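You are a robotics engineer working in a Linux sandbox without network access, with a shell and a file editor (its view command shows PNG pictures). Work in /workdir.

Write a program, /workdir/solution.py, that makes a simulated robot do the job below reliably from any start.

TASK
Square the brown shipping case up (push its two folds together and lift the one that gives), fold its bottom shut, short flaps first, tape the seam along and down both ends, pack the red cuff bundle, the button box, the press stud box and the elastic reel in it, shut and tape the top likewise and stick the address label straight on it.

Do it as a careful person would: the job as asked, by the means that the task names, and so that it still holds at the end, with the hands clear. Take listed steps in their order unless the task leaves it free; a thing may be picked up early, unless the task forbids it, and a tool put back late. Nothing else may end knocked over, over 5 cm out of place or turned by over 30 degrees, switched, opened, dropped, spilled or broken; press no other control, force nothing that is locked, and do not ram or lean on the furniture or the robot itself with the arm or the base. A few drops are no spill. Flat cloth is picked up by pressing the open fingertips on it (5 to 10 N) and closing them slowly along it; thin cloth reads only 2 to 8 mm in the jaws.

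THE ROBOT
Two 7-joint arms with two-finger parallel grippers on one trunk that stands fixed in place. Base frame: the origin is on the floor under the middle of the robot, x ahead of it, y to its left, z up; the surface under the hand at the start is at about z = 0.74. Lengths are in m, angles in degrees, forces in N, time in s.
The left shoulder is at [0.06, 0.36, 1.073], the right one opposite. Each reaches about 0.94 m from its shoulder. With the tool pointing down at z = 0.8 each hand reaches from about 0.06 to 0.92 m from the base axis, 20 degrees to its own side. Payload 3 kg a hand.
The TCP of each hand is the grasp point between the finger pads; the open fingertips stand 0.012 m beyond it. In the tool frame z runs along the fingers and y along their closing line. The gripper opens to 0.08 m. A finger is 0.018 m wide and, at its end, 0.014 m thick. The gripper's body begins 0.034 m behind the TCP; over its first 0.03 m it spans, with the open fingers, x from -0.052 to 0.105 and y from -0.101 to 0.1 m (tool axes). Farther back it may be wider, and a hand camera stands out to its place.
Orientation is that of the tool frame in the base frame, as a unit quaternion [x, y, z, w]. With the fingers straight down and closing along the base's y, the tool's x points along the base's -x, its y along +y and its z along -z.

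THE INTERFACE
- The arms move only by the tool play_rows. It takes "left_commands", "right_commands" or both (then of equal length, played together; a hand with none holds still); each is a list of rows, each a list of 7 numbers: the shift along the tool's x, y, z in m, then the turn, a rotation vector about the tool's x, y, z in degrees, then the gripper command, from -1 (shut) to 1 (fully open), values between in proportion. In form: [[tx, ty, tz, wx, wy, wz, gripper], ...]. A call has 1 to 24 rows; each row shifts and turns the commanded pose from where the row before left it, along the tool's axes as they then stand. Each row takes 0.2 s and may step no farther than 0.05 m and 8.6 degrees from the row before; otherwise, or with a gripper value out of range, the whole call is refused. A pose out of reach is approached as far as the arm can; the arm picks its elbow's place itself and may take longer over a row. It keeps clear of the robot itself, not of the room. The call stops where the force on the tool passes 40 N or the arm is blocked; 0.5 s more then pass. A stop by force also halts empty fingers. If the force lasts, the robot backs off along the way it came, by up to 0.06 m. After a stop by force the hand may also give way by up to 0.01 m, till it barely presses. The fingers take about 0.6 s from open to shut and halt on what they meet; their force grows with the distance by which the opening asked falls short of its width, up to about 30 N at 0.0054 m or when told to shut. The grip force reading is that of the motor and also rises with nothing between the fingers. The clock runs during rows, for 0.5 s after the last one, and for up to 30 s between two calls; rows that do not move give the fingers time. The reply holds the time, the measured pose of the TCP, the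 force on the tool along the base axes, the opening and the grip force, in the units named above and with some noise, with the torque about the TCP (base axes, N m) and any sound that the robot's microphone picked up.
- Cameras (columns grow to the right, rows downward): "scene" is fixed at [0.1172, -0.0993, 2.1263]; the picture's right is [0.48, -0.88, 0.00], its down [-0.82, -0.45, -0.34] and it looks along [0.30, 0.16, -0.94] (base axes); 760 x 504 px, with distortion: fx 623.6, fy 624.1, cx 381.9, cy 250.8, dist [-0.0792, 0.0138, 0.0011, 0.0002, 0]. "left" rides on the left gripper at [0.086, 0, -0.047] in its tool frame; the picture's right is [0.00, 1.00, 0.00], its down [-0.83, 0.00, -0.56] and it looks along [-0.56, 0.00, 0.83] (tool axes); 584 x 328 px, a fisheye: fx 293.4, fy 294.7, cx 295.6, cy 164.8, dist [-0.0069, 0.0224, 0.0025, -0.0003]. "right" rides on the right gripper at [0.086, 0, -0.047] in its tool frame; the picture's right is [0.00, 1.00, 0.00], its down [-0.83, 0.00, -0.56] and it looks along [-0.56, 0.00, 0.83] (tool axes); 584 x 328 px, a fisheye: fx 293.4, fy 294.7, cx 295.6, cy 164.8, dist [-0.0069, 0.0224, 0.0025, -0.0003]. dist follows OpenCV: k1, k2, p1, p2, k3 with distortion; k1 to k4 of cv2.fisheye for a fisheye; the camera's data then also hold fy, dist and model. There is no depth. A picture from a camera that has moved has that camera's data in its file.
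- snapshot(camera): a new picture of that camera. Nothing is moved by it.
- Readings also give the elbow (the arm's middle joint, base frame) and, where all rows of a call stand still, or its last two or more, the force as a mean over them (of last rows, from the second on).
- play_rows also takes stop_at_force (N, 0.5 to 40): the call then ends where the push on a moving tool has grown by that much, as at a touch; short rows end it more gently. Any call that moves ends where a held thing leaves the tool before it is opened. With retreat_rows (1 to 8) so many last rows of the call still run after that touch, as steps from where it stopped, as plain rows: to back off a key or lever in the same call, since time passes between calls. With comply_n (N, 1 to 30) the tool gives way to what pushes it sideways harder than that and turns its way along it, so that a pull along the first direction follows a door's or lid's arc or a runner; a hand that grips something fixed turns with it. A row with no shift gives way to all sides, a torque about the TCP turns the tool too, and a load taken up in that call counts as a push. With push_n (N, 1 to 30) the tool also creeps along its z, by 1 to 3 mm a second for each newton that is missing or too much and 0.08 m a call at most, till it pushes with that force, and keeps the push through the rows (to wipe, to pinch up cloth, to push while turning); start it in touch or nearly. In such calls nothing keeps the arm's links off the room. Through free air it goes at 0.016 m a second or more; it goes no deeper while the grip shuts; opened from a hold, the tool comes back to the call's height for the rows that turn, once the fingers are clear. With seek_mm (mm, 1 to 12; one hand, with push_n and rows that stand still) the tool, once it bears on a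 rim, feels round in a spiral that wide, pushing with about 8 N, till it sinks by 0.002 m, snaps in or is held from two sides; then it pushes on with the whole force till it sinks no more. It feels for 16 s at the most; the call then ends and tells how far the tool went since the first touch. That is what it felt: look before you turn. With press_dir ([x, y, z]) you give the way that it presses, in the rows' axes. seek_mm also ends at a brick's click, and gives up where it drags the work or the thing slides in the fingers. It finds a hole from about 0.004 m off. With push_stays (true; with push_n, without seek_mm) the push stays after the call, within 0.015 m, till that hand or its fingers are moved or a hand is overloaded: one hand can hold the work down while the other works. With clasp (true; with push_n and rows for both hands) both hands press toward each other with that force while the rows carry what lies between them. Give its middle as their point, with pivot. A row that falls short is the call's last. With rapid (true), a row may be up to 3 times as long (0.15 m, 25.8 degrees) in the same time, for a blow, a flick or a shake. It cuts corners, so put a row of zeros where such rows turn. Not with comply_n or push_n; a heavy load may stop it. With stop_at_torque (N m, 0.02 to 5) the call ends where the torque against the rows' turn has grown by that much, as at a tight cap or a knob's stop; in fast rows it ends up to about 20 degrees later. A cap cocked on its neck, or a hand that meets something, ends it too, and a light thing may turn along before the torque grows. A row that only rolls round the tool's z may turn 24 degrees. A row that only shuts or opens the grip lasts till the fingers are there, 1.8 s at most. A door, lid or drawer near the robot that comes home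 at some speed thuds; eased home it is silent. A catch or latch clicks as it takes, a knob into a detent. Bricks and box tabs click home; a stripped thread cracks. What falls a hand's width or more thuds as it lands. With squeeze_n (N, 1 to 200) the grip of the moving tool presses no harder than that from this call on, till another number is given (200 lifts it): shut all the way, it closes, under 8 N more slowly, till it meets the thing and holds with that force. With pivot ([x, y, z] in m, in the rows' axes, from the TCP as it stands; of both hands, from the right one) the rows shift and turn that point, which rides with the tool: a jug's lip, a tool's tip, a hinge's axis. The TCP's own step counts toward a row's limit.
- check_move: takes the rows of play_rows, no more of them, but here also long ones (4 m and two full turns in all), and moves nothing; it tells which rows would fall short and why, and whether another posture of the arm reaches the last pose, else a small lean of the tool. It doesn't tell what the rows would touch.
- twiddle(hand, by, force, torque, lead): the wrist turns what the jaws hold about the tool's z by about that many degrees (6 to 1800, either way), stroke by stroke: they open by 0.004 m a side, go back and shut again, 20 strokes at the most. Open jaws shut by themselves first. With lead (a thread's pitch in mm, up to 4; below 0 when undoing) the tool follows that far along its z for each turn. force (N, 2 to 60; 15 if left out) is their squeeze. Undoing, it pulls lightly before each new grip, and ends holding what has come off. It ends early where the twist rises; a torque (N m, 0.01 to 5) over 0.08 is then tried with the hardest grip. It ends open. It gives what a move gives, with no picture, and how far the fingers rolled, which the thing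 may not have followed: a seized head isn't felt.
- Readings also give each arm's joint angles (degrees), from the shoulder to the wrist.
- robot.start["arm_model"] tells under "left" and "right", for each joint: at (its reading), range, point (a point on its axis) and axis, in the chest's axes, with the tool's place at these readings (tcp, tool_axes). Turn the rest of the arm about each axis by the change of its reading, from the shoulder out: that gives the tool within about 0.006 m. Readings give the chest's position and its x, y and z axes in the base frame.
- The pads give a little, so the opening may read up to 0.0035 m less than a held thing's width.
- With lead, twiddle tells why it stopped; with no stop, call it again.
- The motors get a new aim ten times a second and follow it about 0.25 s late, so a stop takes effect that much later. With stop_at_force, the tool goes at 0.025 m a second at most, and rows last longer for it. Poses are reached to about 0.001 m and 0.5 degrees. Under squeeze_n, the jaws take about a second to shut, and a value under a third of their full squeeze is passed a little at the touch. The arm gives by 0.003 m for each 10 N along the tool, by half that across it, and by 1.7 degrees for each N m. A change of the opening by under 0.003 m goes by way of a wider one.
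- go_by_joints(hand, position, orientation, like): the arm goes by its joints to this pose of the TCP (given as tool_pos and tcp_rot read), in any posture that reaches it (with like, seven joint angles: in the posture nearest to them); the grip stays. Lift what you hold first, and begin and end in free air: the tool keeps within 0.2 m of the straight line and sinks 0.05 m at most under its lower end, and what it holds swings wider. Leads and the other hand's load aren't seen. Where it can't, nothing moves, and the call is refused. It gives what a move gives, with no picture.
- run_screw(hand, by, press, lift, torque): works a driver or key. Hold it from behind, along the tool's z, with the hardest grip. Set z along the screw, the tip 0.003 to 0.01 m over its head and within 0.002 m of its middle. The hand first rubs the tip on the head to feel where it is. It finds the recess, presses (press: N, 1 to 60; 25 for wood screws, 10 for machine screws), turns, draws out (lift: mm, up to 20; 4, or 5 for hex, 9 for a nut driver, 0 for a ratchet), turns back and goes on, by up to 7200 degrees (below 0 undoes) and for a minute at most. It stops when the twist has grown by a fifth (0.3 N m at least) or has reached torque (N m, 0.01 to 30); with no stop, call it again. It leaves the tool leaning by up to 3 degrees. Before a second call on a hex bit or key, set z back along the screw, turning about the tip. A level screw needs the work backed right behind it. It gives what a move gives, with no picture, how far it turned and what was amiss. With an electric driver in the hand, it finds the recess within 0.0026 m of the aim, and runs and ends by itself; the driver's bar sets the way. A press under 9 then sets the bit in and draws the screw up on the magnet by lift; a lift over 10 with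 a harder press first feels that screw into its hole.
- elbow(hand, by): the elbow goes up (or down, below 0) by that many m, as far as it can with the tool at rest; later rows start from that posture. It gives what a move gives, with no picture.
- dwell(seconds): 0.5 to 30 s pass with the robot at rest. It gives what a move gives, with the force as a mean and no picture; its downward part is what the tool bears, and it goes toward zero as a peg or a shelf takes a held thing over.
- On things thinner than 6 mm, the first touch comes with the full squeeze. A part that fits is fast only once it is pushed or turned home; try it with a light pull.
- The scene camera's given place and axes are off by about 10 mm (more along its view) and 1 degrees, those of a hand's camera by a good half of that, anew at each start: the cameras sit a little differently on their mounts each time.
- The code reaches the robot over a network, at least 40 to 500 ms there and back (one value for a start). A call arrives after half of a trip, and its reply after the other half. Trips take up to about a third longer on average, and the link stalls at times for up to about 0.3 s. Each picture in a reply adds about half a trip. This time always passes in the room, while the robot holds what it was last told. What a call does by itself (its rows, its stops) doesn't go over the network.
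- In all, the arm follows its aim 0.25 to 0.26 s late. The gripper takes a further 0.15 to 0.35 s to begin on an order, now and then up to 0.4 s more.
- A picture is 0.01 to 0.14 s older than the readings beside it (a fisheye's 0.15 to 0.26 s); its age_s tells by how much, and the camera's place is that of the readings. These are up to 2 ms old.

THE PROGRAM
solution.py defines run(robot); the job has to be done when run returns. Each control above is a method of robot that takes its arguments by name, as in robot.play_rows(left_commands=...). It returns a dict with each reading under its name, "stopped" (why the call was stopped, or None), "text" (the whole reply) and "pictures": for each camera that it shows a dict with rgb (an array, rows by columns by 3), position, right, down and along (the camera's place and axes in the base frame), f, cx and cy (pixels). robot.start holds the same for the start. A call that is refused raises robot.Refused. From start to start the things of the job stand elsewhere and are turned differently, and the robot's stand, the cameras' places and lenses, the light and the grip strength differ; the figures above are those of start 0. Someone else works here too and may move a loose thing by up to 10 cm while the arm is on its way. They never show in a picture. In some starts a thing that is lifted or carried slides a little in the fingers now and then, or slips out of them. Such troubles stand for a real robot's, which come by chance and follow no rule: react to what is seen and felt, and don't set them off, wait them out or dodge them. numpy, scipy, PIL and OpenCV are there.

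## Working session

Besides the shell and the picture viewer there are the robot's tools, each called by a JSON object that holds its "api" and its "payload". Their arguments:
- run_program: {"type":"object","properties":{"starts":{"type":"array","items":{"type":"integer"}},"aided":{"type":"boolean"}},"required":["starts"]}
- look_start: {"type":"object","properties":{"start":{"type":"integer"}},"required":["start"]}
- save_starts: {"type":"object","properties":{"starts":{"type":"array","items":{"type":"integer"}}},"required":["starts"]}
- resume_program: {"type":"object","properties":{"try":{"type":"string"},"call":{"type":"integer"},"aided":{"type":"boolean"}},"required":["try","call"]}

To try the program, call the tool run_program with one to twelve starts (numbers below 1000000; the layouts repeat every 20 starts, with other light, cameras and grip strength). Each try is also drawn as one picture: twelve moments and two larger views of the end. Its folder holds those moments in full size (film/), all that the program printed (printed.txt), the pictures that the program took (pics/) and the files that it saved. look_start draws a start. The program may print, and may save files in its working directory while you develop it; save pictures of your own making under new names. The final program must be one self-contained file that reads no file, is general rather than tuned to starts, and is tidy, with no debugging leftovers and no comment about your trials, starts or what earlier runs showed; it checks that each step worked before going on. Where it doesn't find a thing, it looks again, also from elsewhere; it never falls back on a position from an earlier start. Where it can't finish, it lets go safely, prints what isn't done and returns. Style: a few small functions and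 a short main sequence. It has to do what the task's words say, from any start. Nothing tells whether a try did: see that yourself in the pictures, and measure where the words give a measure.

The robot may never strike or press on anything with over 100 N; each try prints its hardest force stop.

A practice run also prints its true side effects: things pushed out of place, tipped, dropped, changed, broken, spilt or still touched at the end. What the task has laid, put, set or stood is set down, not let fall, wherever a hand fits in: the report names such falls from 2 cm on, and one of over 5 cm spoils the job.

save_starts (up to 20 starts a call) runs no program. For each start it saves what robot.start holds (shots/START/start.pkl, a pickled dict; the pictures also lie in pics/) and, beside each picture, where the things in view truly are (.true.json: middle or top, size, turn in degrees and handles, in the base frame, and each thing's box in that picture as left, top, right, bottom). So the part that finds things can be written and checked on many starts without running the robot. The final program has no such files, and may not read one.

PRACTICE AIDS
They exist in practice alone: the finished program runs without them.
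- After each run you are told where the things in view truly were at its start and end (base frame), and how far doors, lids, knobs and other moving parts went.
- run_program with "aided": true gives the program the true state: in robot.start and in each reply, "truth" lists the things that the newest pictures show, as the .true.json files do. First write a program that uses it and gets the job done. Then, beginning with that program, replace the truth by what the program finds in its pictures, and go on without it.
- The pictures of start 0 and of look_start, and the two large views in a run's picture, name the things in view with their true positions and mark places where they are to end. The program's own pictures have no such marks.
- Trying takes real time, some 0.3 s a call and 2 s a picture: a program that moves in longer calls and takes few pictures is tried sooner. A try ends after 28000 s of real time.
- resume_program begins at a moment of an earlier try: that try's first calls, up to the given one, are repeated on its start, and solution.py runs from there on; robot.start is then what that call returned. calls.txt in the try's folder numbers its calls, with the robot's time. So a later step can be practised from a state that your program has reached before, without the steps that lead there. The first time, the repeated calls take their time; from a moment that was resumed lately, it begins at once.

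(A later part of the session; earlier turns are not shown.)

```bash
cd /workdir; cat src/d_ways.py
```

```text
# ---------------------------------------------------------------- the case, and the hands' ways round it
# The case's frame lies on the table under its middle, with x along the seam. A side's frame is turned so
# that x points out of that wall. A flap's angle is 0 when it stands up and 90 when it is shut.

SHORT, LONG = 0, 90
HALF = {SHORT: .1135, LONG: .0785}
FLAP, SKIN = .0755, .00175
INVERTED, UPRIGHT = .1783, .1046
OVERBENT = 136


def flap(top, pair, angle):
    return shift(HALF[pair] - SKIN, 0, top - SKIN * (1 if pair == LONG else 3)) @ turn(Y, -angle)


def case_solids(frame, top, skew, short, long):
    """The walls and the four upper flaps; a pair of flaps has one angle or two."""
    slanted = frame @ vec([1, cosd(skew), 0, 0], [0, sind(skew), 0, 0], [0, 0, 1, 0], [0, 0, 0, 1])
    walls = brick((-HALF[SHORT], HALF[SHORT]), (-HALF[LONG], HALF[LONG]), (0, top - .003))
    flaps = [put(turn(UP, pair + side) @ flap(top, pair, angle), brick((-SKIN, SKIN), (-width, width), (0, FLAP)))
             for pair, angles, width in ((SHORT, short, .072), (LONG, long, .109))
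             for side, angle in zip((0, 180), np.broadcast_to(angles, 2))]
    return [put(slanted, solid) for solid in [walls, *flaps]]


def sides(frame, pair):
    """The two opposite sides, by the hand that takes each."""
    one, other = frame @ turn(UP, pair), frame @ turn(UP, pair + 180)
    return dict(zip(HANDS, (one, other) if one[:3, 0] @ vec(-.13, 1, 0) > 0 else (other, one)))


def paired(frame, pair, poses):
    return {hand: [side @ T for T in poses] for hand, side in sides(frame, pair).items()}


def touching(face, lean):
    """The hand whose fingertips rest on the origin of a face with the normal x."""
    T, normal = leaning(lean), face[:3, 0]
    return shift(face[:3, 3] - .012 * T[:3, 2] + .009 * abs(normal @ T[:3, 0]) * normal) @ T


def on_top(x, height, lean):
    return touching(shift(x, 0, height) @ turn(Y, -90), lean)


def spreading(top, pair, angle, off=0):
    face = flap(top, pair, angle) @ shift(-SKIN - off, 0, .058) @ turn(UP, 180)
    return touching(face, np.interp(angle, [-140, -90], [25, 18]))


def folding(top, pair, angle):
    """Upright fingers bring a flap up by its edge, then lean and press it down nearer to its crease."""
    if angle <= 0:
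        edge = put(flap(top, pair, angle), (SKIN, 0, FLAP))
        return shift(edge) @ leaning(np.interp(angle, [-80, -45], [22, 8])) @ shift(.009, 0, np.interp(angle, [-80, 0], [0, .004]))
    last, radius, lean = (140, .032, 25) if pair == SHORT else (90, .043, 33)
    face = flap(top, pair, angle) @ shift(SKIN, 0, np.interp(angle, [0, last], [.0595, radius]))
    return touching(face, np.interp(angle, [0, 60], [8, lean]))


def viewing(frame, pair, top):
    over = shift(.135, 0, top + .215) @ leaning(10)
    return {hand: [raised(hand, side @ over)] for hand, side in sides(frame, pair).items()}


def spread_way(top, pair, first, last):
    """One hand's way in four parts: in behind the flap, down onto it, bending it out, and back."""
    inside = spreading(top, pair, first, .016)
    return ([lifted(inside, .045)], [inside], [spreading(top, pair, a) for a in np.linspace(first, last, 9)],
            [*[spreading(top, pair, a) for a in np.linspace(last, -42, 4)], lifted(spreading(top, pair, -42), .04)])


def fold_way(top, pair, first, last, rest):
    """One hand's way in five parts: down outside the flap, bringing it up, tipping it in, folding it, and back."""
    outside = shift(.012, 0, 0) @ folding(top, pair, first)
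    return ([lifted(outside, .06), outside], [folding(top, pair, a) for a in [*np.linspace(first, 0, 6), 8, 16]],
            [folding(top, pair, a) for a in (26, 37)], [folding(top, pair, a) for a in np.linspace(46, last, 7)],
            [*[folding(top, pair, a) for a in np.linspace(last, rest - 15, 5)], shift(.02, 0, .05) @ folding(top, pair, rest - 15)])


def sparse(parts):
    return [part[k] for part in parts for k in sorted({0, len(part) - 1})]


def at_folds(flat, angle, squeeze, up=0, slack=0):
    """The hands at the two folds of the flat case, the right one raised so that the walls open by the angle."""
    right = shift(.1215 + .15 * cosd(angle) - squeeze + slack, 0, .0118 + .15 * sind(angle) + up)
    left = shift(squeeze - .1215, 0, .0145 + .002 * sind(angle) + up) @ turn(UP, 180)
    return {'left': [flat @ left @ leaning(0)], 'right': [flat @ right @ leaning(0)]}


def lying(flat, skew):
    """The frame of the partly opened case while it lies on its wall."""
    return flat @ shift(.075 * cosd(skew), .126, .0035 + .075 * sind(skew)) @ turn(X, 90)


def pinching(top, skew, along, bend=0):
    """The hand that holds the standing long flap on the case's +y side."""
    crease = shift(.075 * cosd(skew) + along, .075 * sind(skew) + SKIN, top - SKIN)
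    return crease @ turn(X, -bend) @ shift(0, 0, .055) @ leaning(0)


def entering(flat, skew):
    """The right hand's way in to the upper bottom flap of the lying case; its lower finger goes under the edge."""
    case = lying(flat, skew)
    grip = case @ pinching(INVERTED, skew, -.04, 45)
    edge = put(case, (.075 * cosd(skew) - .04, .075 * sind(skew) + SKIN, INVERTED - SKIN + FLAP))
    entry = shift(edge - grip[:3, 3]) @ grip @ shift(0, -.02, .012)
    return [lifted(entry @ shift(0, 0, -.05), .08), entry @ shift(0, 0, -.05), entry, grip]


def rolling(flat, skew, goal):
    """The pinching hand's way while the lying case is stood on end, bottom up, at the goal."""
    start, way = lying(flat, skew), []
    for share, frame in zip(np.linspace(0, 1, 10), [start, *blend(start, goal, 9)]):
        lowest = np.vstack(case_solids(frame, INVERTED, skew, 0, 0))[:, 2].min()
        way.append(lifted(frame, (share > 0) * (TABLE + .016 - lowest)) @ pinching(INVERTED, skew, -.04, 45 - 45 * share))
    return way


def sheared(square, skew):
    """The case's frame while it is being squared: its back wall slides along so that the whole stays centred."""
    return square @ shift(0, .075 - .075 * sind(skew), 0)


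def squaring(square, skew, off=0):
    """The left fingertip on the end wall."""
    corner = square @ shift(.075 * cosd(skew) - .11, .075, .16)
    tip = put(corner @ turn(UP, skew), (-np.interp(skew, [20, 60], [.137, .125]), .0215 + off, 0))
    return shift(tip - square[:3, 3]) @ square @ turn(UP, 185 + .8 * max(0, skew - 90)) @ leaning(60)


def squaring_way(square, skew):
    """The left hand comes down beside the case's fold, goes in behind the end wall and swings it round."""
    start = squaring(square, skew, .02)
    outside = shift(-.055 * square[:3, 0]) @ start
    return [lifted(outside, .12), outside, start, *[squaring(square, a) for a in np.linspace(skew, OVERBENT, 14)]]


def clasping(height, off, lean=20):
    return touching(shift(HALF[LONG] + off, 0, height), lean)


def flipping(frame, angles, height, off):
    """Both hands on the long walls while the case rolls end over end between them."""
    return {hand: [side @ shift(0, 0, height) @ turn(X, angle * sign) @ clasping(0, off, 60 + 55 * angle / 180) for angle in angles]
            for (hand, side), sign in zip(sides(frame, LONG).items(), (1, -1))}


def joined(*ways):
    return {hand: [T for part in ways for T in part[hand]] for hand in ways[0]}


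# Each item's width and height, and its place in the case along and across the seam.
ITEMS = {CUFFS: (.05, .036, .062, .012), BUTTONS: (.048, .036, -.062, .018), STUDS: (.044, .04, 0, .033), REEL: (.053, .044, 0, -.036)}


def fingers(opening):
    """Points on the fingertips, and on the fingers' backs where these grow thicker."""
    return np.vstack([brick((-.009, 0, .009), (-opening / 2 - thick, opening / 2 + thick), (z,))
                      for thick, z in ((0, .012), (.015, .012), (.015, -.005), (.02, -.012), (.026, -.02))])


def picking(item):
    return shift(0, 0, ITEMS[item][1] + .001) @ leaning(-25)


def stowing(item):
    """The hand's body fits into the case only in its middle, so it leans to reach the ends."""
    width, height, along, across = ITEMS[item]
    roll = 25 * np.sign(along)
    z = .0073 + (height - .003) * cosd(roll) + width / 2 * abs(sind(roll))
    return shift(along, across, z) @ turn(Y, -roll) @ turn(UP, 90 * np.sign(across)) @ leaning(-25)


# The gun's frame lies in its roller; the tape runs along the case's +x.
ROLLER, TAIL = .012, .05
GUN_ROLLER = shift(.1445, -.0505, .029)
FIRST_LEAN, TOP_LEAN, LAST_LEAN, CUT_LEAN = 6, 7, 82, 42


def gun_grip(twist=0):
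    return shift(-.193, .0327, -.0137) @ turn(UP, 180 - twist) @ leaning(7)


GUN_GRIP = GUN_ROLLER @ gun_grip()


def gun_on(top, slope, lean, along=0, off=0):
    """The roller on the case's face of that slope (0: first end, 90: top, 180: last end), or round an edge."""
    edge = shift(HALF[SHORT] * np.sign(slope - 90), 0, top) @ turn(Y, slope)
    return shift(put(edge, (-ROLLER - off, 0, along))) @ turn(Y, lean + 90) @ turn(X, -90)


def taping(top):
    """The outline of the gun's way: in from above, up one end, along the seam, down the other end and out."""
    return [gun_on(top, 0, FIRST_LEAN, .1, .03), gun_on(top, 0, FIRST_LEAN, -TAIL, .02), gun_on(top, 90, TOP_LEAN, -.11),
            gun_on(top, 90, TOP_LEAN, .11), gun_on(top, 180, LAST_LEAN), gun_on(top, 180, LAST_LEAN, TAIL),
            gun_on(top, 180, CUT_LEAN, TAIL, .02), gun_on(top, 180, 25, -.1, .02)]


def holding(top):
    """The left hand's two holds for taping: across the seam ahead of the gun, then on the rim beside it."""
    return on_top(.065, top, 20), turn(UP, -90) @ on_top(.064, top, 35)


def fallen_grip(roll, camera):
    """The grip on a fallen gun, in its frame: on the tail if it lies flat, on the roll of tape if it stands on edge."""
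    point, up = ((.036, .0095, .029), .033) if roll % 180 else ((-.134, -.0178, .029), 0)
    return shift(point) @ turn(X, -roll) @ shift(0, 0, up) @ turn(UP, camera) @ leaning(0)


def righting(roll, camera, height=.275):
    """The hand's way from where the gun first meets the table till it lies, or all but lies, hub up at the origin.
    Held by the tail it hangs nose down, and swings out in the jaws as the hand goes back and down from that height."""
    if roll % 180:
        side = np.sign(roll)
        return [shift(0, -.05 * side, 0) @ turn(X, -52 * side) @ shift(-.0885, -.029 * side, 0) @ RESTS[roll] @ fallen_grip(roll, camera)]
    angles = np.linspace(np.degrees(np.arccos(min(1, height / .285))), 84, 8)
    return [shift(.09 - .31 * (sind(a) - sind(angles[0])), -.0178, .285 * cosd(a)) @ turn(Y, lean) @ turn(UP, camera + roll) @ leaning(0)
            for a, lean in zip(angles, np.linspace(-50, 0, 8))]


# The label's frame has x along it, away from the end that is held. That third of it is bent up at CREASE.
CREASE, NIP, PITCH = -.019, .034, 55


def nipping(x, z, pitch):
    return shift(x, 0, z) @ turn(UP, 180) @ leaning(90 - pitch) @ turn(UP, -90)


def bending(pitch, height=0):
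    return nipping(CREASE - NIP * cosd(pitch), height + NIP * sind(pitch), pitch)


def peeling():
    """The lower finger goes in under the label's overhanging end and bends it up; then it is drawn off."""
    under = nipping(-.057 + .016 * sind(PITCH), LABEL.height + .016 * cosd(PITCH), PITCH) @ shift(0, 0, .004)
    bent = bending(PITCH, LABEL.height)
    return [lifted(under @ shift(0, 0, -.07), .05), under @ shift(0, 0, -.035), under, bent,
            bent @ shift(0, 0, -.035), lifted(bent @ shift(0, 0, -.035), .17)]


def laying():
    """The label's far end touches first; at last only the third of it that is held still slopes."""
    return [nipping(.057 - .11 * cosd(46), .11 * sind(46) + up, 35) for up in (.08, .004)] + [bending(50)]


def dabbing(up):
    """The left fingertips over each third of the label; over the first they lean away from the right hand."""
    return [on_top(x, up, lean) for x, lean in ((.04, 42), (.002, 15), (-.036, 15))]
```

```bash
cd /workdir; cat src/g_job.py | sed -n 1,330p
```

```text
# ---------------------------------------------------------------- squaring up

RIM = np.mgrid[-.11:.261:.037, -.125:.126:.05, .01:.02:.02].reshape(3, -1).T


def opening(flat):
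    return joined(at_folds(flat, 0, -.012, .1), at_folds(flat, 0, -.012), at_folds(flat, 52, 0))


def flat_spot(bench, effort, moves):
    """Where the flat case should lie for moves(frame); it stays where it is if that will do."""
    flat = bench.place[FLAT]

    def option(frame):
        distance, angle = apart(frame, flat)
        if put(frame, brick((-.11, .11), (-.05, .05), (0,)))[:, 0].min() > bench.edge:
            return frame, effort * ((distance + angle > 1e-3) + 5 * distance + angle / 50), moves(frame), put(frame, RIM)
    frames = [spot(flat[0, 3] + dx, flat[1, 3] + dy, yaw) for dx in np.arange(-6, 7) * .02 for dy in np.arange(-10, 11) * .02
              for yaw in (yaw_of(flat), -105, -90, -75)]
    return best_spot(frames, option, (.02, .02, 15), bench.obstacles())


def slide_clear(bench):
    """Drags the flat case to where the hands can get at its folds."""
    arms, press = bench.arms, shift(.075, 0, .022) @ leaning(0)
    for _ in range(3):
        goal = flat_spot(bench, 5, lambda frame: [opening(frame)])
        if np.allclose(goal, bench.place[FLAT], atol=.004):
            return
        arms.open('right', .08)
        arms.park('left')
        arms.swing({'right': [bench.place[FLAT] @ press, goal @ press]})
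        arms.go('right', lifted(bench.place[FLAT] @ press, .12))
        flat = bench.confirm(FLAT, 'right')
        arms.go('right', lifted(flat @ press, .02))
        check(arms.go('right', lifted(flat @ press, -.008), stop_at_force=3), 'the flat case is not there')
        arms.go('right', *[arms.aim['right']] * 5, goal @ inv(flat) @ arms.aim['right'], step=.009, swivel=2, push_n=8)
        arms.trust('right')
        arms.by('right', .2 * UP)
        bench.place[FLAT] = refit(arms.look('right'), FLAT, goal)[0]


def look_at_folds(bench, skew):
    """Measures the lying case, and how far its walls have opened."""
    x, tint = fit(bench.arms.look(*HANDS), card, lambda x: case_solids(lying(spot(*x[:3]), x[3]), INVERTED, x[3], 0, 0),
                  vec(*planar(bench.place[FLAT]), skew), (.004, .004, 2, 4))
    check(tint > .4, 'I cannot make out the case')
    bench.place[FLAT], bench.skew = spot(*x[:3]), x[3]


def open_case(bench):
    """Pushes the two folds together and lifts the right one; between the hands the case is slid to a handy spot."""
    arms = bench.arms
    slide_clear(bench)
    goal = flat_spot(bench, 1.5, lambda frame: [at_folds(frame, 42, 0), {'right': entering(frame, 20)}])
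    arms.grip = dict.fromkeys(HANDS, -1.)
    arms.swing(joined(opening(bench.place[FLAT]), at_folds(goal, 52, 0)))
    arms.move(at_folds(bench.place[FLAT], 0, -.012, .14))
    flat = bench.confirm(FLAT, *HANDS)
    arms.move(at_folds(flat, 2, -.012, .03))
    check(not arms.move(at_folds(flat, 2, -.012), stop_at_force=8), 'a fingertip came down on something')
    arms.go('left', *at_folds(flat, 2, 0)['left'], step=.004)
    check(arms.go('right', *at_folds(flat, 2, .02)['right'], step=.003, stop_at_force=4), 'the folds are not where I saw them')
    slack = (inv(flat) @ arms.aim['right'])[0, 3] - (inv(flat) @ at_folds(flat, 2, 0)['right'][0])[0, 3]

    def work(frames, steps, **options):
        arms.move(joined(*[at_folds(frame, angle, squeeze, 0, slack) for frame in frames for angle, squeeze in steps]), **options)
    work([flat], [(2, .011)], step=.003)
    work([flat], [(7, .011), (12, .009), (22, .004)], step=.006, still=3)
    if (arms.force('right') - arms.force('left')) @ flat[:3, 0] > 2 * 14:
        work([flat], [(12, .004), (2, .002), (2, -.012)], step=.006)
        raise Trouble('the fold did not give')
    work([flat], [(32, .002), (42, .001)], step=.006)
    work(blend(flat, goal, count(flat, goal, .007, 1.5)), [(42, .001)], step=.015)
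    bench.place[FLAT] = goal
    work([goal], [(52, .0005)], step=.006)
    arms.wait(6)
    work([goal], [(42, 0), (32, 0), (22, -.001), (17, -.012)], step=.006)
    arms.move(at_folds(goal, 17, -.02, .17))
    look_at_folds(bench, 20)
    check(bench.skew > 11, 'the case did not open')


def stand_case(bench):
    """Takes the opened case by a bottom flap and stands it up, bottom upward; the hand keeps holding it."""
    arms, flat, skew = bench.arms, bench.place[FLAT], bench.skew
    swept = 1.06 * skeleton([case_solids(sheared(np.eye(4), a), INVERTED, a, 0, 0)[0] for a in np.linspace(skew, OVERBENT, 13)])

    def moves(square):
        holds = [sheared(square, a) @ pinching(INVERTED, a, -.04) for a in np.linspace(skew, OVERBENT, 4)]
        pushes = squaring_way(square, skew)
        return [{'right': entering(flat, skew)[:2] + rolling(flat, skew, sheared(square, skew))[::3] + holds},
                {'left': pushes[:3] + pushes[7::3]}]
    bench.case = flat
    goal = sheared(bench.spot_for(moves, (-105, -90, -75, -60), swept), skew)
    entry, way = entering(flat, skew), rolling(flat, skew, goal)
    arms.open('right', .05)
    arms.park('left')
    arms.swing({'right': entry + way})
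    arms.go('right', *entry[:2], step=.03)
    arms.go('right', *entry[2:], step=.01)
    check(.0015 < arms.jaws('right', 0) < .012, 'the fingers missed the flap')
    arms.go('right', *way[1:], step=.015, swivel=4)
    check(arms.gap('right') > .0015, 'the case slipped from the fingers')
    check(arms.by('right', -.03 * UP, step=.004, stop_at_force=5), 'the case did not come to stand')
    arms.by('right', -.002 * UP)
    bench.case = goal
    bench.done_with(FLAT)


def raise_case(bench):
    """Opens the flat case, unless an earlier attempt has left it open, and stands it up."""
    if bench.skew > 11:
        bench.arms.swing(at_folds(bench.place[FLAT], 17, -.02, .17))
        look_at_folds(bench, bench.skew)
    if bench.skew <= 11:
        open_case(bench)
    stand_case(bench)


def square_case(bench):
    """Bends the walls' creases well past square, since card springs back."""
    arms, square, skew = bench.arms, bench.case @ inv(sheared(np.eye(4), bench.skew)), bench.skew
    if arms.gap('right') > .012 or arms.aim['right'][2, 3] > HIGH - .05:
        arms.park('left')
        bench.pinch('right', bench.case @ pinching(INVERTED, skew, -.04), [])
    hold, way = arms.aim['right'], squaring_way(square, skew)

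    def holding_at(angles):
        return [shift(.075 * (cosd(a) - cosd(skew)) * square[:3, 0]) @ hold for a in angles]
    arms.open('left', 0)
    arms.swing({'left': way})
    arms.go('left', *way[:3], step=.025)
    bench.case, bench.skew = square, 75
    arms.move({'left': way[3:], 'right': holding_at(np.linspace(skew, OVERBENT, 14))}, step=.007)
    arms.wait(5)
    arms.move({'left': [squaring(square, a) for a in (120, 100, 90)], 'right': holding_at((120, 100, 90))}, step=.008)
    arms.go('left', squaring(square, 90, .03), step=.01)
    arms.by('left', -.03 * square[:3, 0] + .15 * UP)
    arms.by('right', .012 * UP, step=.004, still=5)
    arms.by('right', -.03 * UP, step=.004, stop_at_force=3)
    bench.skew = 92
    bench.unpinch('right')
    bench.find_case()
    check(abs(bench.skew - 90) < 15, 'the case is not square')


# ---------------------------------------------------------------- flaps

FOLDS = {SHORT: (145, 83, 30), LONG: (92, 45, 15)}


def make_room_for_flaps(bench):
    top = bench.top
    parts = [(pair, sparse(way)) for pair in (LONG, SHORT)
             for way in (fold_way(top, pair, -82 if top == UPRIGHT else -68, *FOLDS[pair][:2]), spread_way(top, pair, 0, -115))]

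    def moves(frame):
        stow = [{'left': [lifted(frame @ stowing(item), .17), frame @ stowing(item)]} for item in ITEMS if top == UPRIGHT]
        return [joined(viewing(frame, pair, top), paired(frame, pair, way)) for pair, way in parts] + stow
    bench.settle(moves, range(-90, 90, 15), case_solids(np.eye(4), top, 90, -110, -115))


def hold_flaps(arms, seconds):
    """Bent flaps are held for a while, so that their creases set."""
    arms.wait(seconds)
    check(min(np.linalg.norm(arms.force(hand)) for hand in HANDS) > 1.8, 'a flap slipped from under the fingers')


def spread(bench, pair, angle, seconds):
    """Bends two opposite flaps outward."""
    arms, top = bench.arms, bench.top
    arms.grip = dict.fromkeys(HANDS, -1.)
    bench.find_case(pair, lambda frame: paired(frame, pair, sparse(spread_way(top, pair, 0, angle))))
    over, down, out, back = (paired(bench.case, pair, part) for part in spread_way(top, pair, bench.flaps[pair], angle))
    arms.move(over, step=.035)
    arms.move(down, step=.015)
    arms.move(out, step=.008)
    bench.flaps[pair] = .56 * angle
    hold_flaps(arms, seconds)
    arms.move(back, step=.015)


def fold(bench, pair):
    """Folds two opposite flaps in. The short ones go well past level; the long ones creep past their edges."""
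    arms, top, (last, rest, seconds) = bench.arms, bench.top, FOLDS[pair]

    def way():
        return fold_way(top, pair, min(bench.flaps[pair] - 10, -12), last, rest)
    arms.grip = dict.fromkeys(HANDS, -1. if pair == SHORT else 1.)
    bench.find_case(pair, lambda frame: paired(frame, pair, sparse(way())))
    check(pair == SHORT or bench.flaps[SHORT] > 77, 'the short flaps have sprung back')
    down, up, tipping, inward, back = (paired(bench.case, pair, part) for part in way())
    arms.move(down, step=.025)
    arms.move(up, step=.007)
    bench.flaps[pair] = -15
    arms.move(tipping, step=.005 if pair == SHORT else .0007)
    arms.move(inward, step=.005)
    bench.flaps[pair] = rest
    hold_flaps(arms, seconds)
    arms.move(back, step=.01)


def fold_shut(bench):
    """Short flaps first; the long ones are spread to let the hands in."""
    if bench.flaps[LONG] > -45:
        make_room_for_flaps(bench)
        spread(bench, LONG, -105, 1)
    fold(bench, SHORT)
    fold(bench, LONG)


def open_top(bench):
    make_room_for_flaps(bench)
    spread(bench, LONG, -118, 15)
    spread(bench, SHORT, -112, 2)
    bench.find_case()
    check(max(bench.flaps.values()) < -50, 'the flaps are in the way')


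def turn_over(bench):
    """Rolls the case end over end between the hands."""
    arms = bench.arms

    def way(frame):
        return joined(flipping(frame, [0], .088, .03), flipping(frame, range(0, 181, 30), .18, 0), flipping(frame, [180], .09, .03))
    bench.settle(lambda frame: [joined(viewing(frame, LONG, INVERTED), way(frame))], range(-45, 46, 15), bench.outline())
    bench.find_case(LONG, way)
    case = bench.case
    bench.clasp(flipping(case, [0], .2, .03), flipping(case, [0], .088, .018), flipping(case, [0], .088, -.0055))
    arms.move(joined(flipping(case, range(0, 181, 10), .18, -.0055), flipping(case, [180], .105, -.0055)), step=.015, swivel=5)
    arms.move(flipping(case, [180], .0905, -.0055), step=.003)
    bench.top, bench.flaps = UPRIGHT, {SHORT: 0, LONG: 0}
    arms.move(flipping(case, [180], .0905, .02), step=.005)
    arms.move(flipping(case, [180], .3, .06))
    bench.find_case()


# ---------------------------------------------------------------- taping

def gun_handle(bench):
    return bench.place[GUN] @ GUN_GRIP


def take_gun(bench, later):
    """Grips the gun's handle with the palm resting on it, and lifts it."""
    arms = bench.arms
    arms.park('left')
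    arms.open('right', .052)
    arms.swing({'right': [gun_handle(bench), *later]})
    for height in (.2, .08):
        arms.go('right', lifted(gun_handle(bench), height))
        bench.confirm(GUN, 'right')
    grip = gun_handle(bench)
    bench.forget(GUN)
    check(not arms.go('right', lifted(grip, .012), step=.005, stop_at_force=8), 'the fingers came down on something')
    arms.go('right', lifted(grip, .004), step=.005)
    check(abs(arms.shut('right') - .022) < .003, 'the fingers missed the handle of the tape gun')
    bench.gun_home = grip @ inv(GUN_GRIP) if bench.gun_home is None else bench.gun_home
    arms.jaws('right', .026)
    arms.go('right', grip, step=.002)
    arms.shut('right')
    arms.by('right', .03 * UP, step=.005)
    arms.go('right', lifted(grip, bench.top + .27), step=.03)
    check(arms.gap('right') > .015, 'the tape gun slipped from the fingers')


def put_gun_back(bench):
    arms, grip = bench.arms, bench.gun_home @ GUN_GRIP
    high = lifted(grip, bench.top + .27)
    arms.rise('left')
    check(arms.gap('right') > .015, 'the tape gun slipped from the fingers')
    arms.by('right', max(0, high[2, 3] - arms.aim['right'][2, 3]) * UP, step=.03)
    arms.go('right', high, lifted(grip, .04), step=.035, swivel=6)
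    arms.go('right', lifted(grip, -.006), step=.004, stop_at_force=3)
    arms.jaws('right', .052)
    arms.by('right', .12 * UP)
    bench.place[GUN] = bench.gun_home
    bench.confirm(GUN, 'right')


def regain_gun(bench):
    """Looks how the gun lies after a fall, and rights it until that is much as before."""
    for _ in range(3):
        views = bench.look_over((0, 1, 2)) + bench.look_over((3, 4, 5))
        gun, roll = locate_fallen_gun([view for view in views if view.hand == 'right'], near(bench.gun_home, .45))
        if apart(gun, bench.gun_home)[1] < 45:
            bench.place[GUN] = gun
            return
        right_gun(bench, gun, roll)


def right_gun(bench, gun, roll):
    arms = bench.arms

    def option(camera, yaw, back):
        goal, grip = bench.gun_home @ shift(-back, 0, 0) @ turn(UP, yaw), gun @ fallen_grip(roll, camera)
        ways = [grip], [goal @ T for T in righting(roll, camera)]
        return (goal, grip, camera), abs(yaw) / 10 + 50 * back, [{'right': way} for way in ways], put(goal @ shift(.04, 0, 0), GUN_PARTS[2])
    choices = itertools.product((0, 180), range(-30, 31, 15), (0, .05))
    choice = best([option(*c) for c in choices], bench.obstacles(case=True))[0]
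    check(choice, 'I cannot reach the tape gun')
    goal, grip, camera = choice
    way = [goal @ T for T in righting(roll, camera)]
    arms.park('left')
    arms.open('right', .08 if roll % 180 else .05)
    arms.swing({'right': [grip]})
    arms.go('right', grip @ shift(0, 0, -.06))
    check(not arms.go('right', grip, step=.006, stop_at_force=8), 'the fingers came down on something')
    check(arms.shut('right', 20) > .015, 'the fingers missed the tape gun')
    arms.go('right', raised('right', lifted(grip, .4)), step=.02)
    arms.swing({'right': [lifted(way[0], .17), *way]})
    arms.go('right', lifted(way[0], .03), step=.025)
    check(arms.go('right', lifted(way[0], -.06), step=.005, stop_at_force=2.5), 'the tape gun did not meet the table')
    arms.go('right', arms.aim['right'], *[goal @ T for T in righting(roll, camera, arms.aim['right'][2, 3] - TABLE)[1:]], step=.01, swivel=3)
    arms.jaws('right', .08)
    arms.go('right', arms.aim['right'] @ shift(0, 0, -.07), step=.005)


def tape(bench):
    """Fetches the gun, tapes the seam along and down both ends, and puts the gun back where it lay."""
    if bench.taped != bench.top:
        tape_seam(bench)
    elif not np.allclose(gun_handle(bench), bench.gun_home @ GUN_GRIP, atol=.015):
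        take_gun(bench, [bench.gun_home @ GUN_GRIP])
        put_gun_back(bench)
    bench.gun_home = None
```

```bash
cd /workdir; cat src/g_job.py | sed -n 330,630p
```

```text
def tape_seam(bench):
    arms, top = bench.arms, bench.top

    def carry(frame):
        high = lifted(gun_handle(bench), top + .27)
        return [high, *[frame @ T @ gun_grip() for T in taping(top)], high]

    def moves(frame):
        (ahead, rim), way = (frame @ T for T in holding(top)), carry(frame)
        return [{'right': way}, {'left': [ahead, ahead, rim, rim, rim], 'right': way[2:7]}]
    bench.settle(moves, range(-195, -89, 15), bench.outline(), GUN)
    bench.find_case()
    check(bench.flaps[LONG] > 25, 'the long flaps have sprung back')
    way = carry(bench.case)
    take_gun(bench, way)
    try:
        arms.go('right', *way[1:3], step=.03, swivel=5)
        run = Taping(bench)
        run.first_end()
        run.seam()
        bench.flaps = {SHORT: 90, LONG: 90}
        run.last_end()
        check(not run.torn, 'the tape tore')
        bench.taped = top
    finally:
        put_gun_back(bench)


class Taping:
    """The gun's run over the case, while the left hand holds that down. Tape is heard ripping off the roll wherever
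    the roller presses it on. The roller would hook on the case's edges, so it passes them in the air."""

    def __init__(self, bench):
        self.arms, self.case, self.top, self.torn = bench.arms, bench.case, bench.top, False
        self.ahead, self.rim = (self.case @ T for T in holding(self.top))

    def grip(self, *place, twist=0):
        return self.case @ gun_on(self.top, *place) @ gun_grip(twist)

    def roll(self, *places, twist=0, step=.005):
        """Takes the gun through these places; gives what was heard."""
        self.arms.heard = []
        self.arms.go('right', *[self.grip(*place, twist=twist) for place in places], step=step, swivel=2.5)
        return self.arms.heard

    def land(self, place, direction, force):
        """Presses the roller on; gives how far off the surface it then ought to be, and what was heard."""
        self.arms.heard = []
        went, felt = self.arms.press('right', self.grip(*place, .001), direction, force, .018)
        check(felt > 2, 'the roller did not meet the case')
        return .001 - went, self.arms.heard

    def hold(self, pose):
        self.arms.go('left', lifted(pose, .06 if pose is self.ahead else .015))
        check(self.arms.press('left', lifted(pose, -.003 * (pose is self.ahead)), -UP, 20, .012)[1] > 10, 'the case is not under my hand')

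    def first_end(self):
        """The hand twists the handle in its jaws, which press the roller on like a spring."""
        self.arms.open('left', .08)
        self.arms.swing({'left': [self.ahead, self.rim]})
        self.hold(self.ahead)
        low, high = ((0, FIRST_LEAN, along, -.002) for along in (-TAIL, -.01))
        twist = next((t for t in (0, 1.5, 3, 5, 8, 12) if 'rip' in self.roll(low, twist=t)), None)
        if twist is None:
            self.roll((*low[:3], .02))
            raise Trouble('the tape did not start')
        self.roll(low, twist=twist + 1)
        laid = 'rip' in self.roll(high, twist=twist + 4) or any('rip' in self.roll(low, high, twist=twist + more) for more in (2, 6))
        self.roll((*high[:3], .004 if laid else .02))
        check(laid, 'the tape did not go up the end')

    def change_hold(self):
        arms, aside = self.arms, shift(.03 * self.case[:3, 0] - .1 * self.case[:3, 1] + .05 * UP)
        arms.by('left', .03 * UP, step=.008)
        try:
            arms.go('left', aside @ self.ahead, lifted(self.rim, .06))
        except OutOfReach:
            arms.park('left')
            arms.swing({'left': [aside @ self.rim, self.rim]})
            arms.go('left', aside @ self.rim)
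        self.hold(self.rim)

    def seam(self):
        self.roll(*[(slope, TOP_LEAN, 0, .007) for slope in (20, 55)], (90, TOP_LEAN, -.1, .006), step=.008)
        off, heard = self.land((90, TOP_LEAN, -.1), -UP, 8)
        heard = heard + self.roll((90, TOP_LEAN, -.04, off))
        self.change_hold()
        heard = heard + self.roll((90, TOP_LEAN, .102, off))
        self.roll((90, TOP_LEAN, .104, off + .009))
        check(heard.count('rip') > 5, 'the tape did not run along the seam')
        self.torn = 'snap' in heard

    def last_end(self):
        """Rolls down the wall, then tips the gun and presses till its blade cuts the tape."""
        self.roll(*[(slope, np.interp(slope, [95, 180], [20, LAST_LEAN]), 0, .008) for slope in (95, 115, 135, 160, 180)],
                  (180, LAST_LEAN, .015, .007), step=.009)
        off, heard = self.land((180, LAST_LEAN, .015), -self.case[:3, 0], 5.5)
        self.torn |= 'snap' in heard
        for depth in np.arange(TAIL + .004, min(.067, self.top - .049), .006):
            heard = heard + self.roll((180, LAST_LEAN, depth, off))
            if 'snap' in heard:
                break
        self.roll((180, 50, depth, off + .001), step=.009)
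        for k in range(4):
            if 'snap' in self.roll((180, CUT_LEAN + 1 - .8 * k, depth, off - .003 * k), step=.006):
                break
        self.roll((180, CUT_LEAN, TAIL, .025), step=.009)
        self.arms.go('right', self.case @ taping(self.top)[-1] @ gun_grip(), step=.03, swivel=5)
        check(heard.count('rip') > 1, 'the tape did not go down the end')


# ---------------------------------------------------------------- packing and labelling

def choose_grip(bench, item):
    """The grip in the item's frame: on its middle, or a little aside or toward one end if a neighbour is too near."""
    width, _, along, _ = ITEMS[item]
    neighbours = bench.obstacles([other for other in ITEMS if other is not item])

    def option(yaw, ahead, aside):
        grip = turn(UP, yaw) @ shift(ahead, aside, 0) @ picking(item)
        pose = bench.place[item] @ grip
        cramp = max(0, .001 - room(neighbours, put(pose, fingers(width + .016))))
        return grip, 2000 * cramp + 200 * np.hypot(ahead, aside), [{'left': [pose, lifted(pose, .06)]}], NOTHING
    choices = itertools.product(range(0, 360, 30 if item is REEL else 180), (0, .022) if along else (0,), (0, .004, -.004))
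    grip = best([option(*choice) for choice in choices], bench.obstacles((GUN, LABEL, LEAFLET), case=True))[0]
    check(grip is not None, f'I cannot reach the {item.name}')
    return grip


def pick(bench, item):
    """Takes the item up in the left hand; gives the pose where it was gripped."""
    arms, width, grip = bench.arms, ITEMS[item][0], choose_grip(bench, item)
    arms.park('right')
    arms.open('left', width + .016)
    arms.swing({'left': [bench.place[item] @ grip]})
    arms.go('left', lifted(bench.place[item] @ grip, .08))
    hold = bench.confirm(item, 'left') @ grip
    arms.go('left', lifted(hold, .035), step=.02)
    bench.forget(item)
    if arms.go('left', hold, step=.006, stop_at_force=5):
        bench.forget(*ITEMS)
        arms.by('left', -.0015 * UP)
        arms.jaws('left', .08)  # draws a neighbour aside
        raise Trouble('the fingers came down on something')
    check(.03 < arms.jaws('left', 0) < width + .012, f'the fingers missed the {item.name}')
    arms.go('left', lifted(hold, .2), step=.025)
    return hold


def lower(arms, pose):
    """Brings the item in the left hand down till it touches; true if that is at the pose."""
    arms.go('left', lifted(pose, .09), step=.035)
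    arms.go('left', lifted(pose, -.008), step=.005, stop_at_force=3)
    return arms.aim['left'][2, 3] < pose[2, 3] + .02


def release(arms):
    arms.jaws('left', arms.gap('left') + .007)
    arms.by('left', .17 * UP, step=.025)


def pack(bench, item):
    """Sets an item on the floor of the case; one that does not get down there goes back to the tray."""
    arms, drop = bench.arms, bench.case @ stowing(item)
    if item in bench.place and (abs(put(inv(bench.case), bench.place[item][:3, 3])[:2]) < (HALF[SHORT], HALF[LONG])).all():
        bench.done_with(item)
    if item not in bench.sought:
        return
    hold = pick(bench, item)
    try:
        arms.swing({'left': [lifted(drop, .17), drop]})
        check(arms.gap('left') > .03, f'the {item.name} slipped from the fingers')
        bench.done_with(item)
        check(lower(arms, drop), f'the {item.name} did not go in')
        bench.packed[item] = drop
    except Trouble:
        if arms.gap('left') > .03:
            bench.sought = list(dict.fromkeys([*bench.sought, item]))
            arms.swing({'left': [hold]})
            lower(arms, hold)
            release(arms)
        raise
    release(arms)


def label(bench):
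    """The right hand lays the label on one top flap; the left presses it on while the right lets go."""
    arms = bench.arms

    def target(frame):
        return frame @ shift(0, .037, UPRIGHT)

    def moves(frame):
        over, touch, down, *dabs = (target(frame) @ T for T in laying() + dabbing(0))
        return [{'right': [over, touch, down]}, {'left': dabs}, {'right': [down], 'left': dabs[:1]}]
    if LABEL in bench.sought:
        bench.settle(moves, range(15, 136, 15), bench.outline(), LABEL)
        bench.find_case()
        arms.park('left')
        lay_label(arms, lifted(target(bench.case), .02), .03)  # with an empty hand, to be sure of its reach
        peel_label(bench)
    if arms.grip['right'] == -1:
        lay_label(arms, target(bench.case), .006)
    press_label(arms, target(bench.case))
    inspect_label(bench, target(bench.case))


def peel_label(bench):
    arms = bench.arms
    arms.open('right', .038)
    arms.swing({'right': [bench.place[LABEL] @ T for T in peeling()]})
    arms.go('right', bench.place[LABEL] @ peeling()[0], step=.03)
    feeder = bench.confirm(LABEL, 'right')
    _, before, under, bent, off, high = (feeder @ T for T in peeling())
    arms.go('right', before, step=.02)
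    arms.go('right', under, step=.008)
    arms.go('right', bent, step=.003, still=2)
    arms.shut('right')
    arms.go('right', off, step=.003)
    arms.go('right', high, step=.015)
    check(refit(arms.look('right'), LABEL, feeder)[1] < LABEL.least, 'the address label stayed on its feeder')
    bench.done_with(LABEL)


def lay_label(arms, place, step):
    over, *lay = (place @ T for T in laying())
    arms.swing({'right': [over, *lay]})
    arms.go('right', over, step=.025)
    arms.go('right', *lay, step=step, swivel=500 * min(step, .015))


def press_label(arms, place):
    arms.open('left', .03)
    arms.swing({'left': [place @ T for T in dabbing(0)]})
    for over, touch in zip(dabbing(.045), dabbing(.001)):
        arms.go('left', place @ over, step=.03)
        check(arms.press('left', place @ touch, -UP, 9, .012)[1] > 4, 'the case is not under my hand')
        if arms.aim['right'][2, 3] < place[2, 3] + .05:
            arms.jaws('right', .008)
            arms.by('right', -.04 * place[:3, 0], step=.003)
            arms.park('right')
        arms.go('left', place @ over, step=.012)


def inspect_label(bench, place):
    bench.arms.swing(viewing(shift(bench.case[:3, 3]), LONG, UPRIGHT))
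    x, tint = fit(bench.arms.look(*HANDS), white, lambda x: [put(lifted(spot(*x), UPRIGHT - LABEL.height), LABEL.solids[0])],
                  planar(place), (.004, .004, 4))
    check(tint > .1 and apart(spot(*x), place)[1] < 8, 'the address label does not lie straight on the case')


# ---------------------------------------------------------------- the job

STEPS = [('open the case and stand it up', raise_case), ('square the case', square_case),
         ('fold the bottom shut', fold_shut), ('tape the bottom', tape), ('turn the case over', turn_over), ('open the top', open_top),
         *[('pack the ' + item.name, pack, item) for item in ITEMS],
         ('fold the top shut', fold_shut), ('tape the top', tape), ('stick the address label on', label)]


def recover(bench):
    """Frees the hands and looks afresh at the case."""
    bench.let_go()
    if FLAT in bench.sought:
        bench.forget(FLAT)
    else:
        bench.find_case()
    if bench.gun_home is not None and GUN not in bench.place:
        regain_gun(bench)
    bench.arms.park(*HANDS)


def attempt(bench, name, step, *arguments):
    """Tries a step up to six times, elsewhere on the table if an arm fell short; true if it worked."""
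    bench.shunned = []
    for again in range(6):
        try:
            if again:
                recover(bench)
            bench.survey()
            step(bench, *arguments)
            return True
        except Exception as trouble:
            print(f'Trying to {name}: {trouble}')
            if isinstance(trouble, OutOfReach) and FLAT not in bench.sought:
                bench.shunned.append(bench.case)
    return False


def run(robot):
    bench = Bench(Arms(robot))
    left = list(itertools.dropwhile(lambda step: attempt(bench, *step), STEPS))
    with contextlib.suppress(Trouble, robot.Refused):
        bench.let_go()
        bench.arms.park(*HANDS)
    print('Not done: ' + ', '.join(name for name, *_ in left) if left else 'The case is packed, taped and labelled.')
```

```bash
cd /workdir; cat src/c_arms.py src/e_plan.py
```

```text
# ---------------------------------------------------------------- the arms

SHOULDER = {'left': vec(.06, .36, 1.073), 'right': vec(.06, -.36, 1.073)}
LIMITS = np.radians([[-164, 164], [-99, 99], [-164, 164], [38, 174], [-164, 164], [-33, 179], [-209, 119]])
UPPER, FORE = vec(.0825, 0, .316), vec(-.0825, 0, .384)
HIGH = TABLE + .37


def leaning(lean):
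    """Fingers down and closing along y, the camera toward +x, the wrist leaning that way."""
    return turn(Y, lean) @ turn(X, 180)


def postures(hand, T):
    """All joint postures that give a pose, sampled over the last joint."""
    def about(axis, q):
        return Rotation.from_euler(axis, q[:, None])
    sign, q7 = (1 if hand == 'right' else -1), np.linspace(*LIMITS[6], 90)
    link = Rotation.from_matrix(T[:3, :3]) * about('z', -sign * q7)
    wrist = T[:3, 3] + link.apply(vec(.088, 0, -.207)) - SHOULDER[hand]
    bend = ((wrist ** 2).sum(1) - UPPER @ UPPER - FORE @ FORE) / (2 * np.linalg.norm(UPPER) * np.linalg.norm(FORE))
    q4 = np.arccos(np.clip(bend, -1, 1)) + np.arctan2(.0825, .316) + np.arctan2(.0825, .384)
    m, k = -about('y', -q4).apply(UPPER) - FORE, link.inv().apply(-wrist)
    side, found = m[:, 0] ** 2 - k[:, 1] ** 2, []
    for x in (np.sqrt(abs(side)), -np.sqrt(abs(side))):
        q6 = (np.arctan2(x, m[:, 2]) - np.arctan2(k[:, 0], k[:, 2]) + 1.8) % (2 * np.pi) - 1.8
        q5 = (np.arctan2(m[:, 1], m[:, 0]) - np.arctan2(k[:, 1], x) + np.pi) % (2 * np.pi) - np.pi
        M = (link * (about('y', q4) * about('z', q5) * about('y', q6)).inv()).as_matrix()
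        f = np.where(M[:, 0, 2] < 0, -1, 1)
        q1, q3 = np.arctan2(f * M[:, 1, 2], f * M[:, 0, 2]), np.arctan2(f * M[:, 2, 1], -f * M[:, 2, 0])
        q2 = f * np.arccos(np.clip(M[:, 2, 2], -1, 1))
        found.append(np.c_[sign * q1, q2, sign * q3, q4, sign * q5, q6, q7][(side > 0) & (abs(bend) < 1)])
    return np.vstack(found)


def ease(hand, way):
    """How far (degrees) the arm can stay from its joint limits along a way, and the posture to begin it in."""
    way = way[:1] + [T for a, b in zip(way, way[1:]) for T in blend(a, b, count(a, b, .06, 15))]
    value, later, reached = None, None, True
    for T in way[::-1]:
        Q = postures(hand, T)
        if not len(Q):
            reached = False
            continue
        awkward = 7 * abs(np.sin(Q[:, 1]) * np.sin(Q[:, 2])) + abs(Q[:, 2]) + .5 * abs(Q[:, 0])
        worth = np.minimum(np.degrees(np.minimum(Q - LIMITS[:, 0], LIMITS[:, 1] - Q).min(1)), 30) - awkward
        if later is not None:
            jump = abs(Q[:, None] - later[None])[..., [1, 3, 4, 5, 6]].max(2)
            worth = np.minimum(worth, np.where(jump < .6, value - .2 * jump, -99).max(1)) - .01 * awkward
        value, later = worth, Q
    if later is None:
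        return -99, None
    value = value - 30 * np.maximum(abs(later[:, 4]) - 1.6, 0)  # the robot finds no path into a flipped wrist
    return value.max() if reached else -99, np.degrees(later[value.argmax()])


class Arms:
    """Moves the hands through poses in the base frame, and keeps what they feel and hear."""

    def __init__(self, robot):
        self.robot, self.now, self.heard = robot, robot.start, []
        self.aim = {hand: self.pose(hand) for hand in HANDS}
        self.grip = {hand: 1. for hand in HANDS}
        self.mounts = self.tables = None

    def pose(self, hand):
        T = shift(self.now[hand + '_tool_pos'])
        T[:3, :3] = Rotation.from_quat(self.now[hand + '_tcp_rot']).as_matrix()
        return T

    def force(self, hand):
        return np.array(self.now[hand + '_force'])

    def gap(self, hand):
        return self.now[hand + '_finger_gap']

    def note(self, reply):
        self.now = reply
        self.heard += [word for line in reply['text'].split('\n') if line.startswith('heard:') for word in line[7:].split(', ')]
        return reply['stopped']

    def trust(self, *hands):
        """Counts further moves from where the hands truly are."""
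        for hand in hands:
            self.aim[hand] = shift(self.pose(hand)[:3, 3] - self.aim[hand][:3, 3]) @ self.aim[hand]

    def move(self, ways, step=.045, swivel=8, still=0, **options):
        """Plays one list of poses for each hand; true if it ended early at the touch asked for."""
        rows = {hand: [] for hand in ways}
        for poses in zip(*ways.values()):
            n = max(count(self.aim[hand], T, step, swivel) for hand, T in zip(ways, poses))
            for hand, T in zip(ways, poses):
                for after in blend(self.aim[hand], T, n):
                    change = inv(self.aim[hand]) @ after
                    twist = Rotation.from_matrix(change[:3, :3]).as_rotvec(degrees=True)
                    rows[hand].append([*change[:3, 3].tolist(), *twist.tolist(), self.grip[hand]])
                    self.aim[hand] = after
        rows = {hand + '_commands': r + [[0.] * 6 + [self.grip[hand]]] * still for hand, r in rows.items()}
        for first in range(0, max(map(len, rows.values())), 24):
            stopped = self.note(self.robot.play_rows(**{key: r[first:first + 24] for key, r in rows.items()}, **options))
            if stopped and 'stop_at_force' in options and 'now the measured' not in stopped:
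                self.trust(*ways)
                return True
            if stopped or 'reach' in self.now['text']:
                self.aim = {hand: self.pose(hand) for hand in HANDS}
                raise Trouble(stopped) if stopped else OutOfReach('a pose was out of reach')
        return False

    def go(self, hand, *poses, **options):
        return self.move({hand: poses}, **options)

    def open(self, hand, width):
        self.grip[hand] = float(np.clip(width / .04 - 1, -1, 1))

    def jaws(self, hand, width, **options):
        self.open(hand, width)
        self.go(hand, self.aim[hand], still=6, **options)
        return self.gap(hand)

    def shut(self, hand, force=200):
        """Shuts the jaws on something stiff, where a short jolt does no harm."""
        try:
            return self.jaws(hand, 0, squeeze_n=force)
        except Trouble:
            return self.jaws(hand, 0)

    def wait(self, seconds):
        self.note(self.robot.dwell(seconds=seconds))

    def by(self, hand, change, **options):
        return self.go(hand, shift(change) @ self.aim[hand], **options)

    def press(self, hand, pose, direction, force, most):
        """Goes from free air to the pose and feels its way on till it presses with the force, or till what it holds
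        pries the jaws apart; gives how far and how hard."""
        self.wait(.6)
        free, gap, went = self.force(hand), self.gap(hand), 0
        self.go(hand, pose, step=.006, still=3)
        while True:
            felt = (free - self.force(hand)) @ direction
            if felt > .85 * force or went >= most or self.grip[hand] == -1 and self.gap(hand) > gap + .00035:
                return went, felt
            step = np.clip((force - felt) * .0004, .001, .003)
            self.by(hand, direction * step, still=3)
            went += step

    def rise(self, *hands):
        """Lifts the hands high over the table; where an arm falls short, it is drawn toward its shoulder."""
        for pull in (0, .04, .08):
            low = [hand for hand in hands if self.aim[hand][2, 3] < HIGH - .01]
            if low:
                with contextlib.suppress(OutOfReach):
                    self.move({hand: [raised(hand, self.aim[hand], pull)] for hand in low})

    def by_joints(self, hand, way):
        """Goes to the start of a way in the posture that suits all of it; false if the robot finds no path."""
        like = ease(hand, way)[1]
        check(like is not None, 'a pose is out of reach')
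        try:
            stopped = self.note(self.robot.go_by_joints(
                hand=hand, position=way[0][:3, 3].tolist(), like=like.tolist(),
                orientation=Rotation.from_matrix(way[0][:3, :3]).as_quat().tolist()))
        except self.robot.Refused:
            return False
        self.aim[hand] = self.pose(hand) if stopped else way[0]
        check(not stopped, stopped)
        return True

    def swing(self, ways):
        """Brings each hand high over the start of its way, in the posture that suits the whole way."""
        self.rise(*ways)
        ways = {hand: [raised(hand, way[0]), *way] for hand, way in ways.items()}
        order = sorted(ways, key=lambda hand: -elbow_room({h: [ways[h][0] if h == hand else self.aim[h]] for h in HANDS}))
        stuck = [hand for hand in order if not self.by_joints(hand, ways[hand])]
        stuck = [hand for hand in stuck if len(stuck) == len(ways) or not self.by_joints(hand, ways[hand])]
        for hand in stuck:
            self.by_joints(hand, [parked(hand)])
        for hand in stuck:
            if not self.by_joints(hand, ways[hand]):
                self.go(hand, ways[hand][0])

    def park(self, *hands):
        self.swing({hand: [parked(hand)] for hand in hands if not np.allclose(self.aim[hand], parked(hand), atol=.01)})

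    def look(self, *hands):
        self.move({hand: [self.aim[hand]] for hand in hands}, still=1)
        views = [View(self.robot.snapshot(camera=hand)['pictures'][hand], hand, self.gap(hand)) for hand in hands]
        return [v.correct(self.mounts[v.hand], self.tables[v.hand]) for v in views] if self.mounts else views


def raised(hand, T, pull=0):
    """A pose high over T, drawn toward the shoulder where the arm would be too short."""
    T = lifted(T, max(0, HIGH - T[2, 3]))
    arm = (put(T, (0, 0, -.207)) - SHOULDER[hand]) * (1, 1, 0)
    return shift(arm / np.linalg.norm(arm) * (min(0, .68 - np.linalg.norm(arm)) - pull)) @ T


def overview(hand, number):
    """One of six poses from which the hand's camera sees much of the table."""
    x, y, azimuth, tilt = ((.38, .22, 180, 20), (.55, .4, 90, 25), (.74, .22, 10, 15),
                           (.62, .3, 45, 5), (.48, .5, 120, 10), (.46, .2, 165, 30))[number]
    side = 1 if hand == 'left' else -1
    return spot(x, y * side, azimuth * side) @ shift(0, 0, .52) @ leaning(tilt - 34) @ shift(-.086, 0, .047)


def parked(hand):
    return spot(.45, .52 if hand == 'left' else -.52, 180) @ shift(0, 0, .4) @ leaning(0)


# ---------------------------------------------------------------- choosing where to work

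HAND_BALLS = vec([0, -.04, 0, .016], [0, .04, 0, .016], [-.035, 0, -.06, .024], [0, 0, -.13, .05], [0, 0, -.21, .075],
                 *[[0, y, -.062, .031] for y in (-.072, -.036, 0, .036, .072)],
                 *[[*corner, .008] for corner in brick((.082, .105), (-.011, .011), (-.075, -.052))])
BULK = [(TRAY, brick((-.1, .1), (-.135, .135), (-.1, .018))),
        (LABEL, brick((-.057, .087), (-.06, .06), (-.1, .077))),
        (GUN, brick((-.153, 0), (-.03, -.005), (-.1, .047))),
        (GUN, np.vstack([drum(.036, .0095, .056, (-.1, .054)), drum(.1415, -.0505, .014, (-.1, .054))])),
        (LEAFLET, np.vstack([brick((0, .25), (-.21, .21), (0,)), brick((.15, .16), (-.21, .21), (.265,))])),
        (REEL, drum(0, 0, .0265, (0, .048))), *[(item, item.solids[0]) for item in (CUFFS, BUTTONS, STUDS)]]
BODY = [brick((-.2, .14), (-.3, .3), (0, 1.3)), *[brick((0, .23), (.25 * side, .47 * side), (.85, 1.25)) for side in (1, -1)]]
ERRANDS = {GUN: [GUN_GRIP], LABEL: peeling()}
NOTHING = vec([0, 0, 9])


def balls(ways):
    poses = np.array([T for way in ways.values() for T in way])
    centres = np.einsum('nij,kj->nki', poses[:, :3, :3], HAND_BALLS[:, :3]) + poses[:, None, :3, 3]
    return centres.reshape(-1, 3), np.tile(HAND_BALLS[:, 3], len(poses))


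def arm_line(hand, way):
    """Points along each pose's arm from the wrist back to the elbow, with the elbow up."""
    poses, shoulder = np.array(way), SHOULDER[hand]
    flange, top = (poses[:, :3, 3] - back * poses[:, :3, 2] for back in (.15, .22))
    ahead = (top - shoulder) * (1, 1, 0)
    wrist = top - .088 * ahead / np.linalg.norm(ahead, axis=1)[:, None]
    reach = np.linalg.norm(wrist - shoulder, axis=1)[:, None]
    along = (reach ** 2 - .047) / (2 * reach)
    elbow = shoulder + (wrist - shoulder) * along / reach + UP * np.sqrt(np.maximum(.107 - along ** 2, 0))
    return np.stack([flange, top, *[wrist + share * (elbow - wrist) for share in (0, .15, .3, .45, .6, .8)]], 1)


def elbow_room(ways):
    if len(ways) < 2:
        return 1
    left, right = (arm_line(hand, ways[hand]) for hand in HANDS)
    radii = vec(.055, .08, .09, .095, .095, .095, .09, .08)
    return (np.linalg.norm(left[:, :, None] - right[:, None], axis=3) - radii - radii[:, None]).min()


def room(obstacles, centres, radii=0):
    return min((((centres @ planes[:, :3].T + planes[:, 3]).max(1) - radii).min() for planes in obstacles), default=1)


def skeleton(solids):
    """Points at the corners and along the edges of some bricks."""
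    return np.vstack([*solids, edge_points(solids)[0][:, 3:-1:3].reshape(-1, 3)])


def merit(margin):
    """A margin (degrees, or 600 for each metre) is worth having up to a point, and a slim one counts heavily."""
    return min(margin, 16) - 3 * max(0, 6 - margin)


def best(options, obstacles):
    """Of options (choice, cost, list of ways, points of the load), the one that leaves the arms most freedom."""
    bounds = []
    for _, cost, moves, load in options:
        free = min(room(obstacles, load), *[min(room(obstacles, *balls(ways)), elbow_room(ways)) for ways in moves])
        bounds.append(merit(600 * free) - cost)
    winner, score = None, -99
    for k in np.argsort(bounds)[::-1][:250]:
        choice, cost, moves, _ = options[k]
        worth = bounds[k]
        for hand, way in [pair for ways in moves for pair in ways.items()]:
            if worth > score:
                worth = min(worth, merit(ease(hand, [raised(hand, way[0]), *way])[0]) - cost)
        if worth > score:
            winner, score = choice, worth
    return winner, score


def best_spot(frames, option, steps, obstacles):
    """The frame with the best option(frame); where room is short, it is then sought by half and quarter steps."""
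    frame, score = best([o for o in map(option, frames) if o], obstacles)
    for share in (.5, .25, .25):
        if frame is not None and score < 6:
            nudges = {tuple(share * np.multiply(steps, signs)) for signs in itertools.product((-1, 0, 1), repeat=3)}
            frame, score = best([o for o in (option(spot(*planar(frame) + nudge)) for nudge in nudges) if o], obstacles)
    check(score > -40, 'there is no room for the case')
    return frame
```

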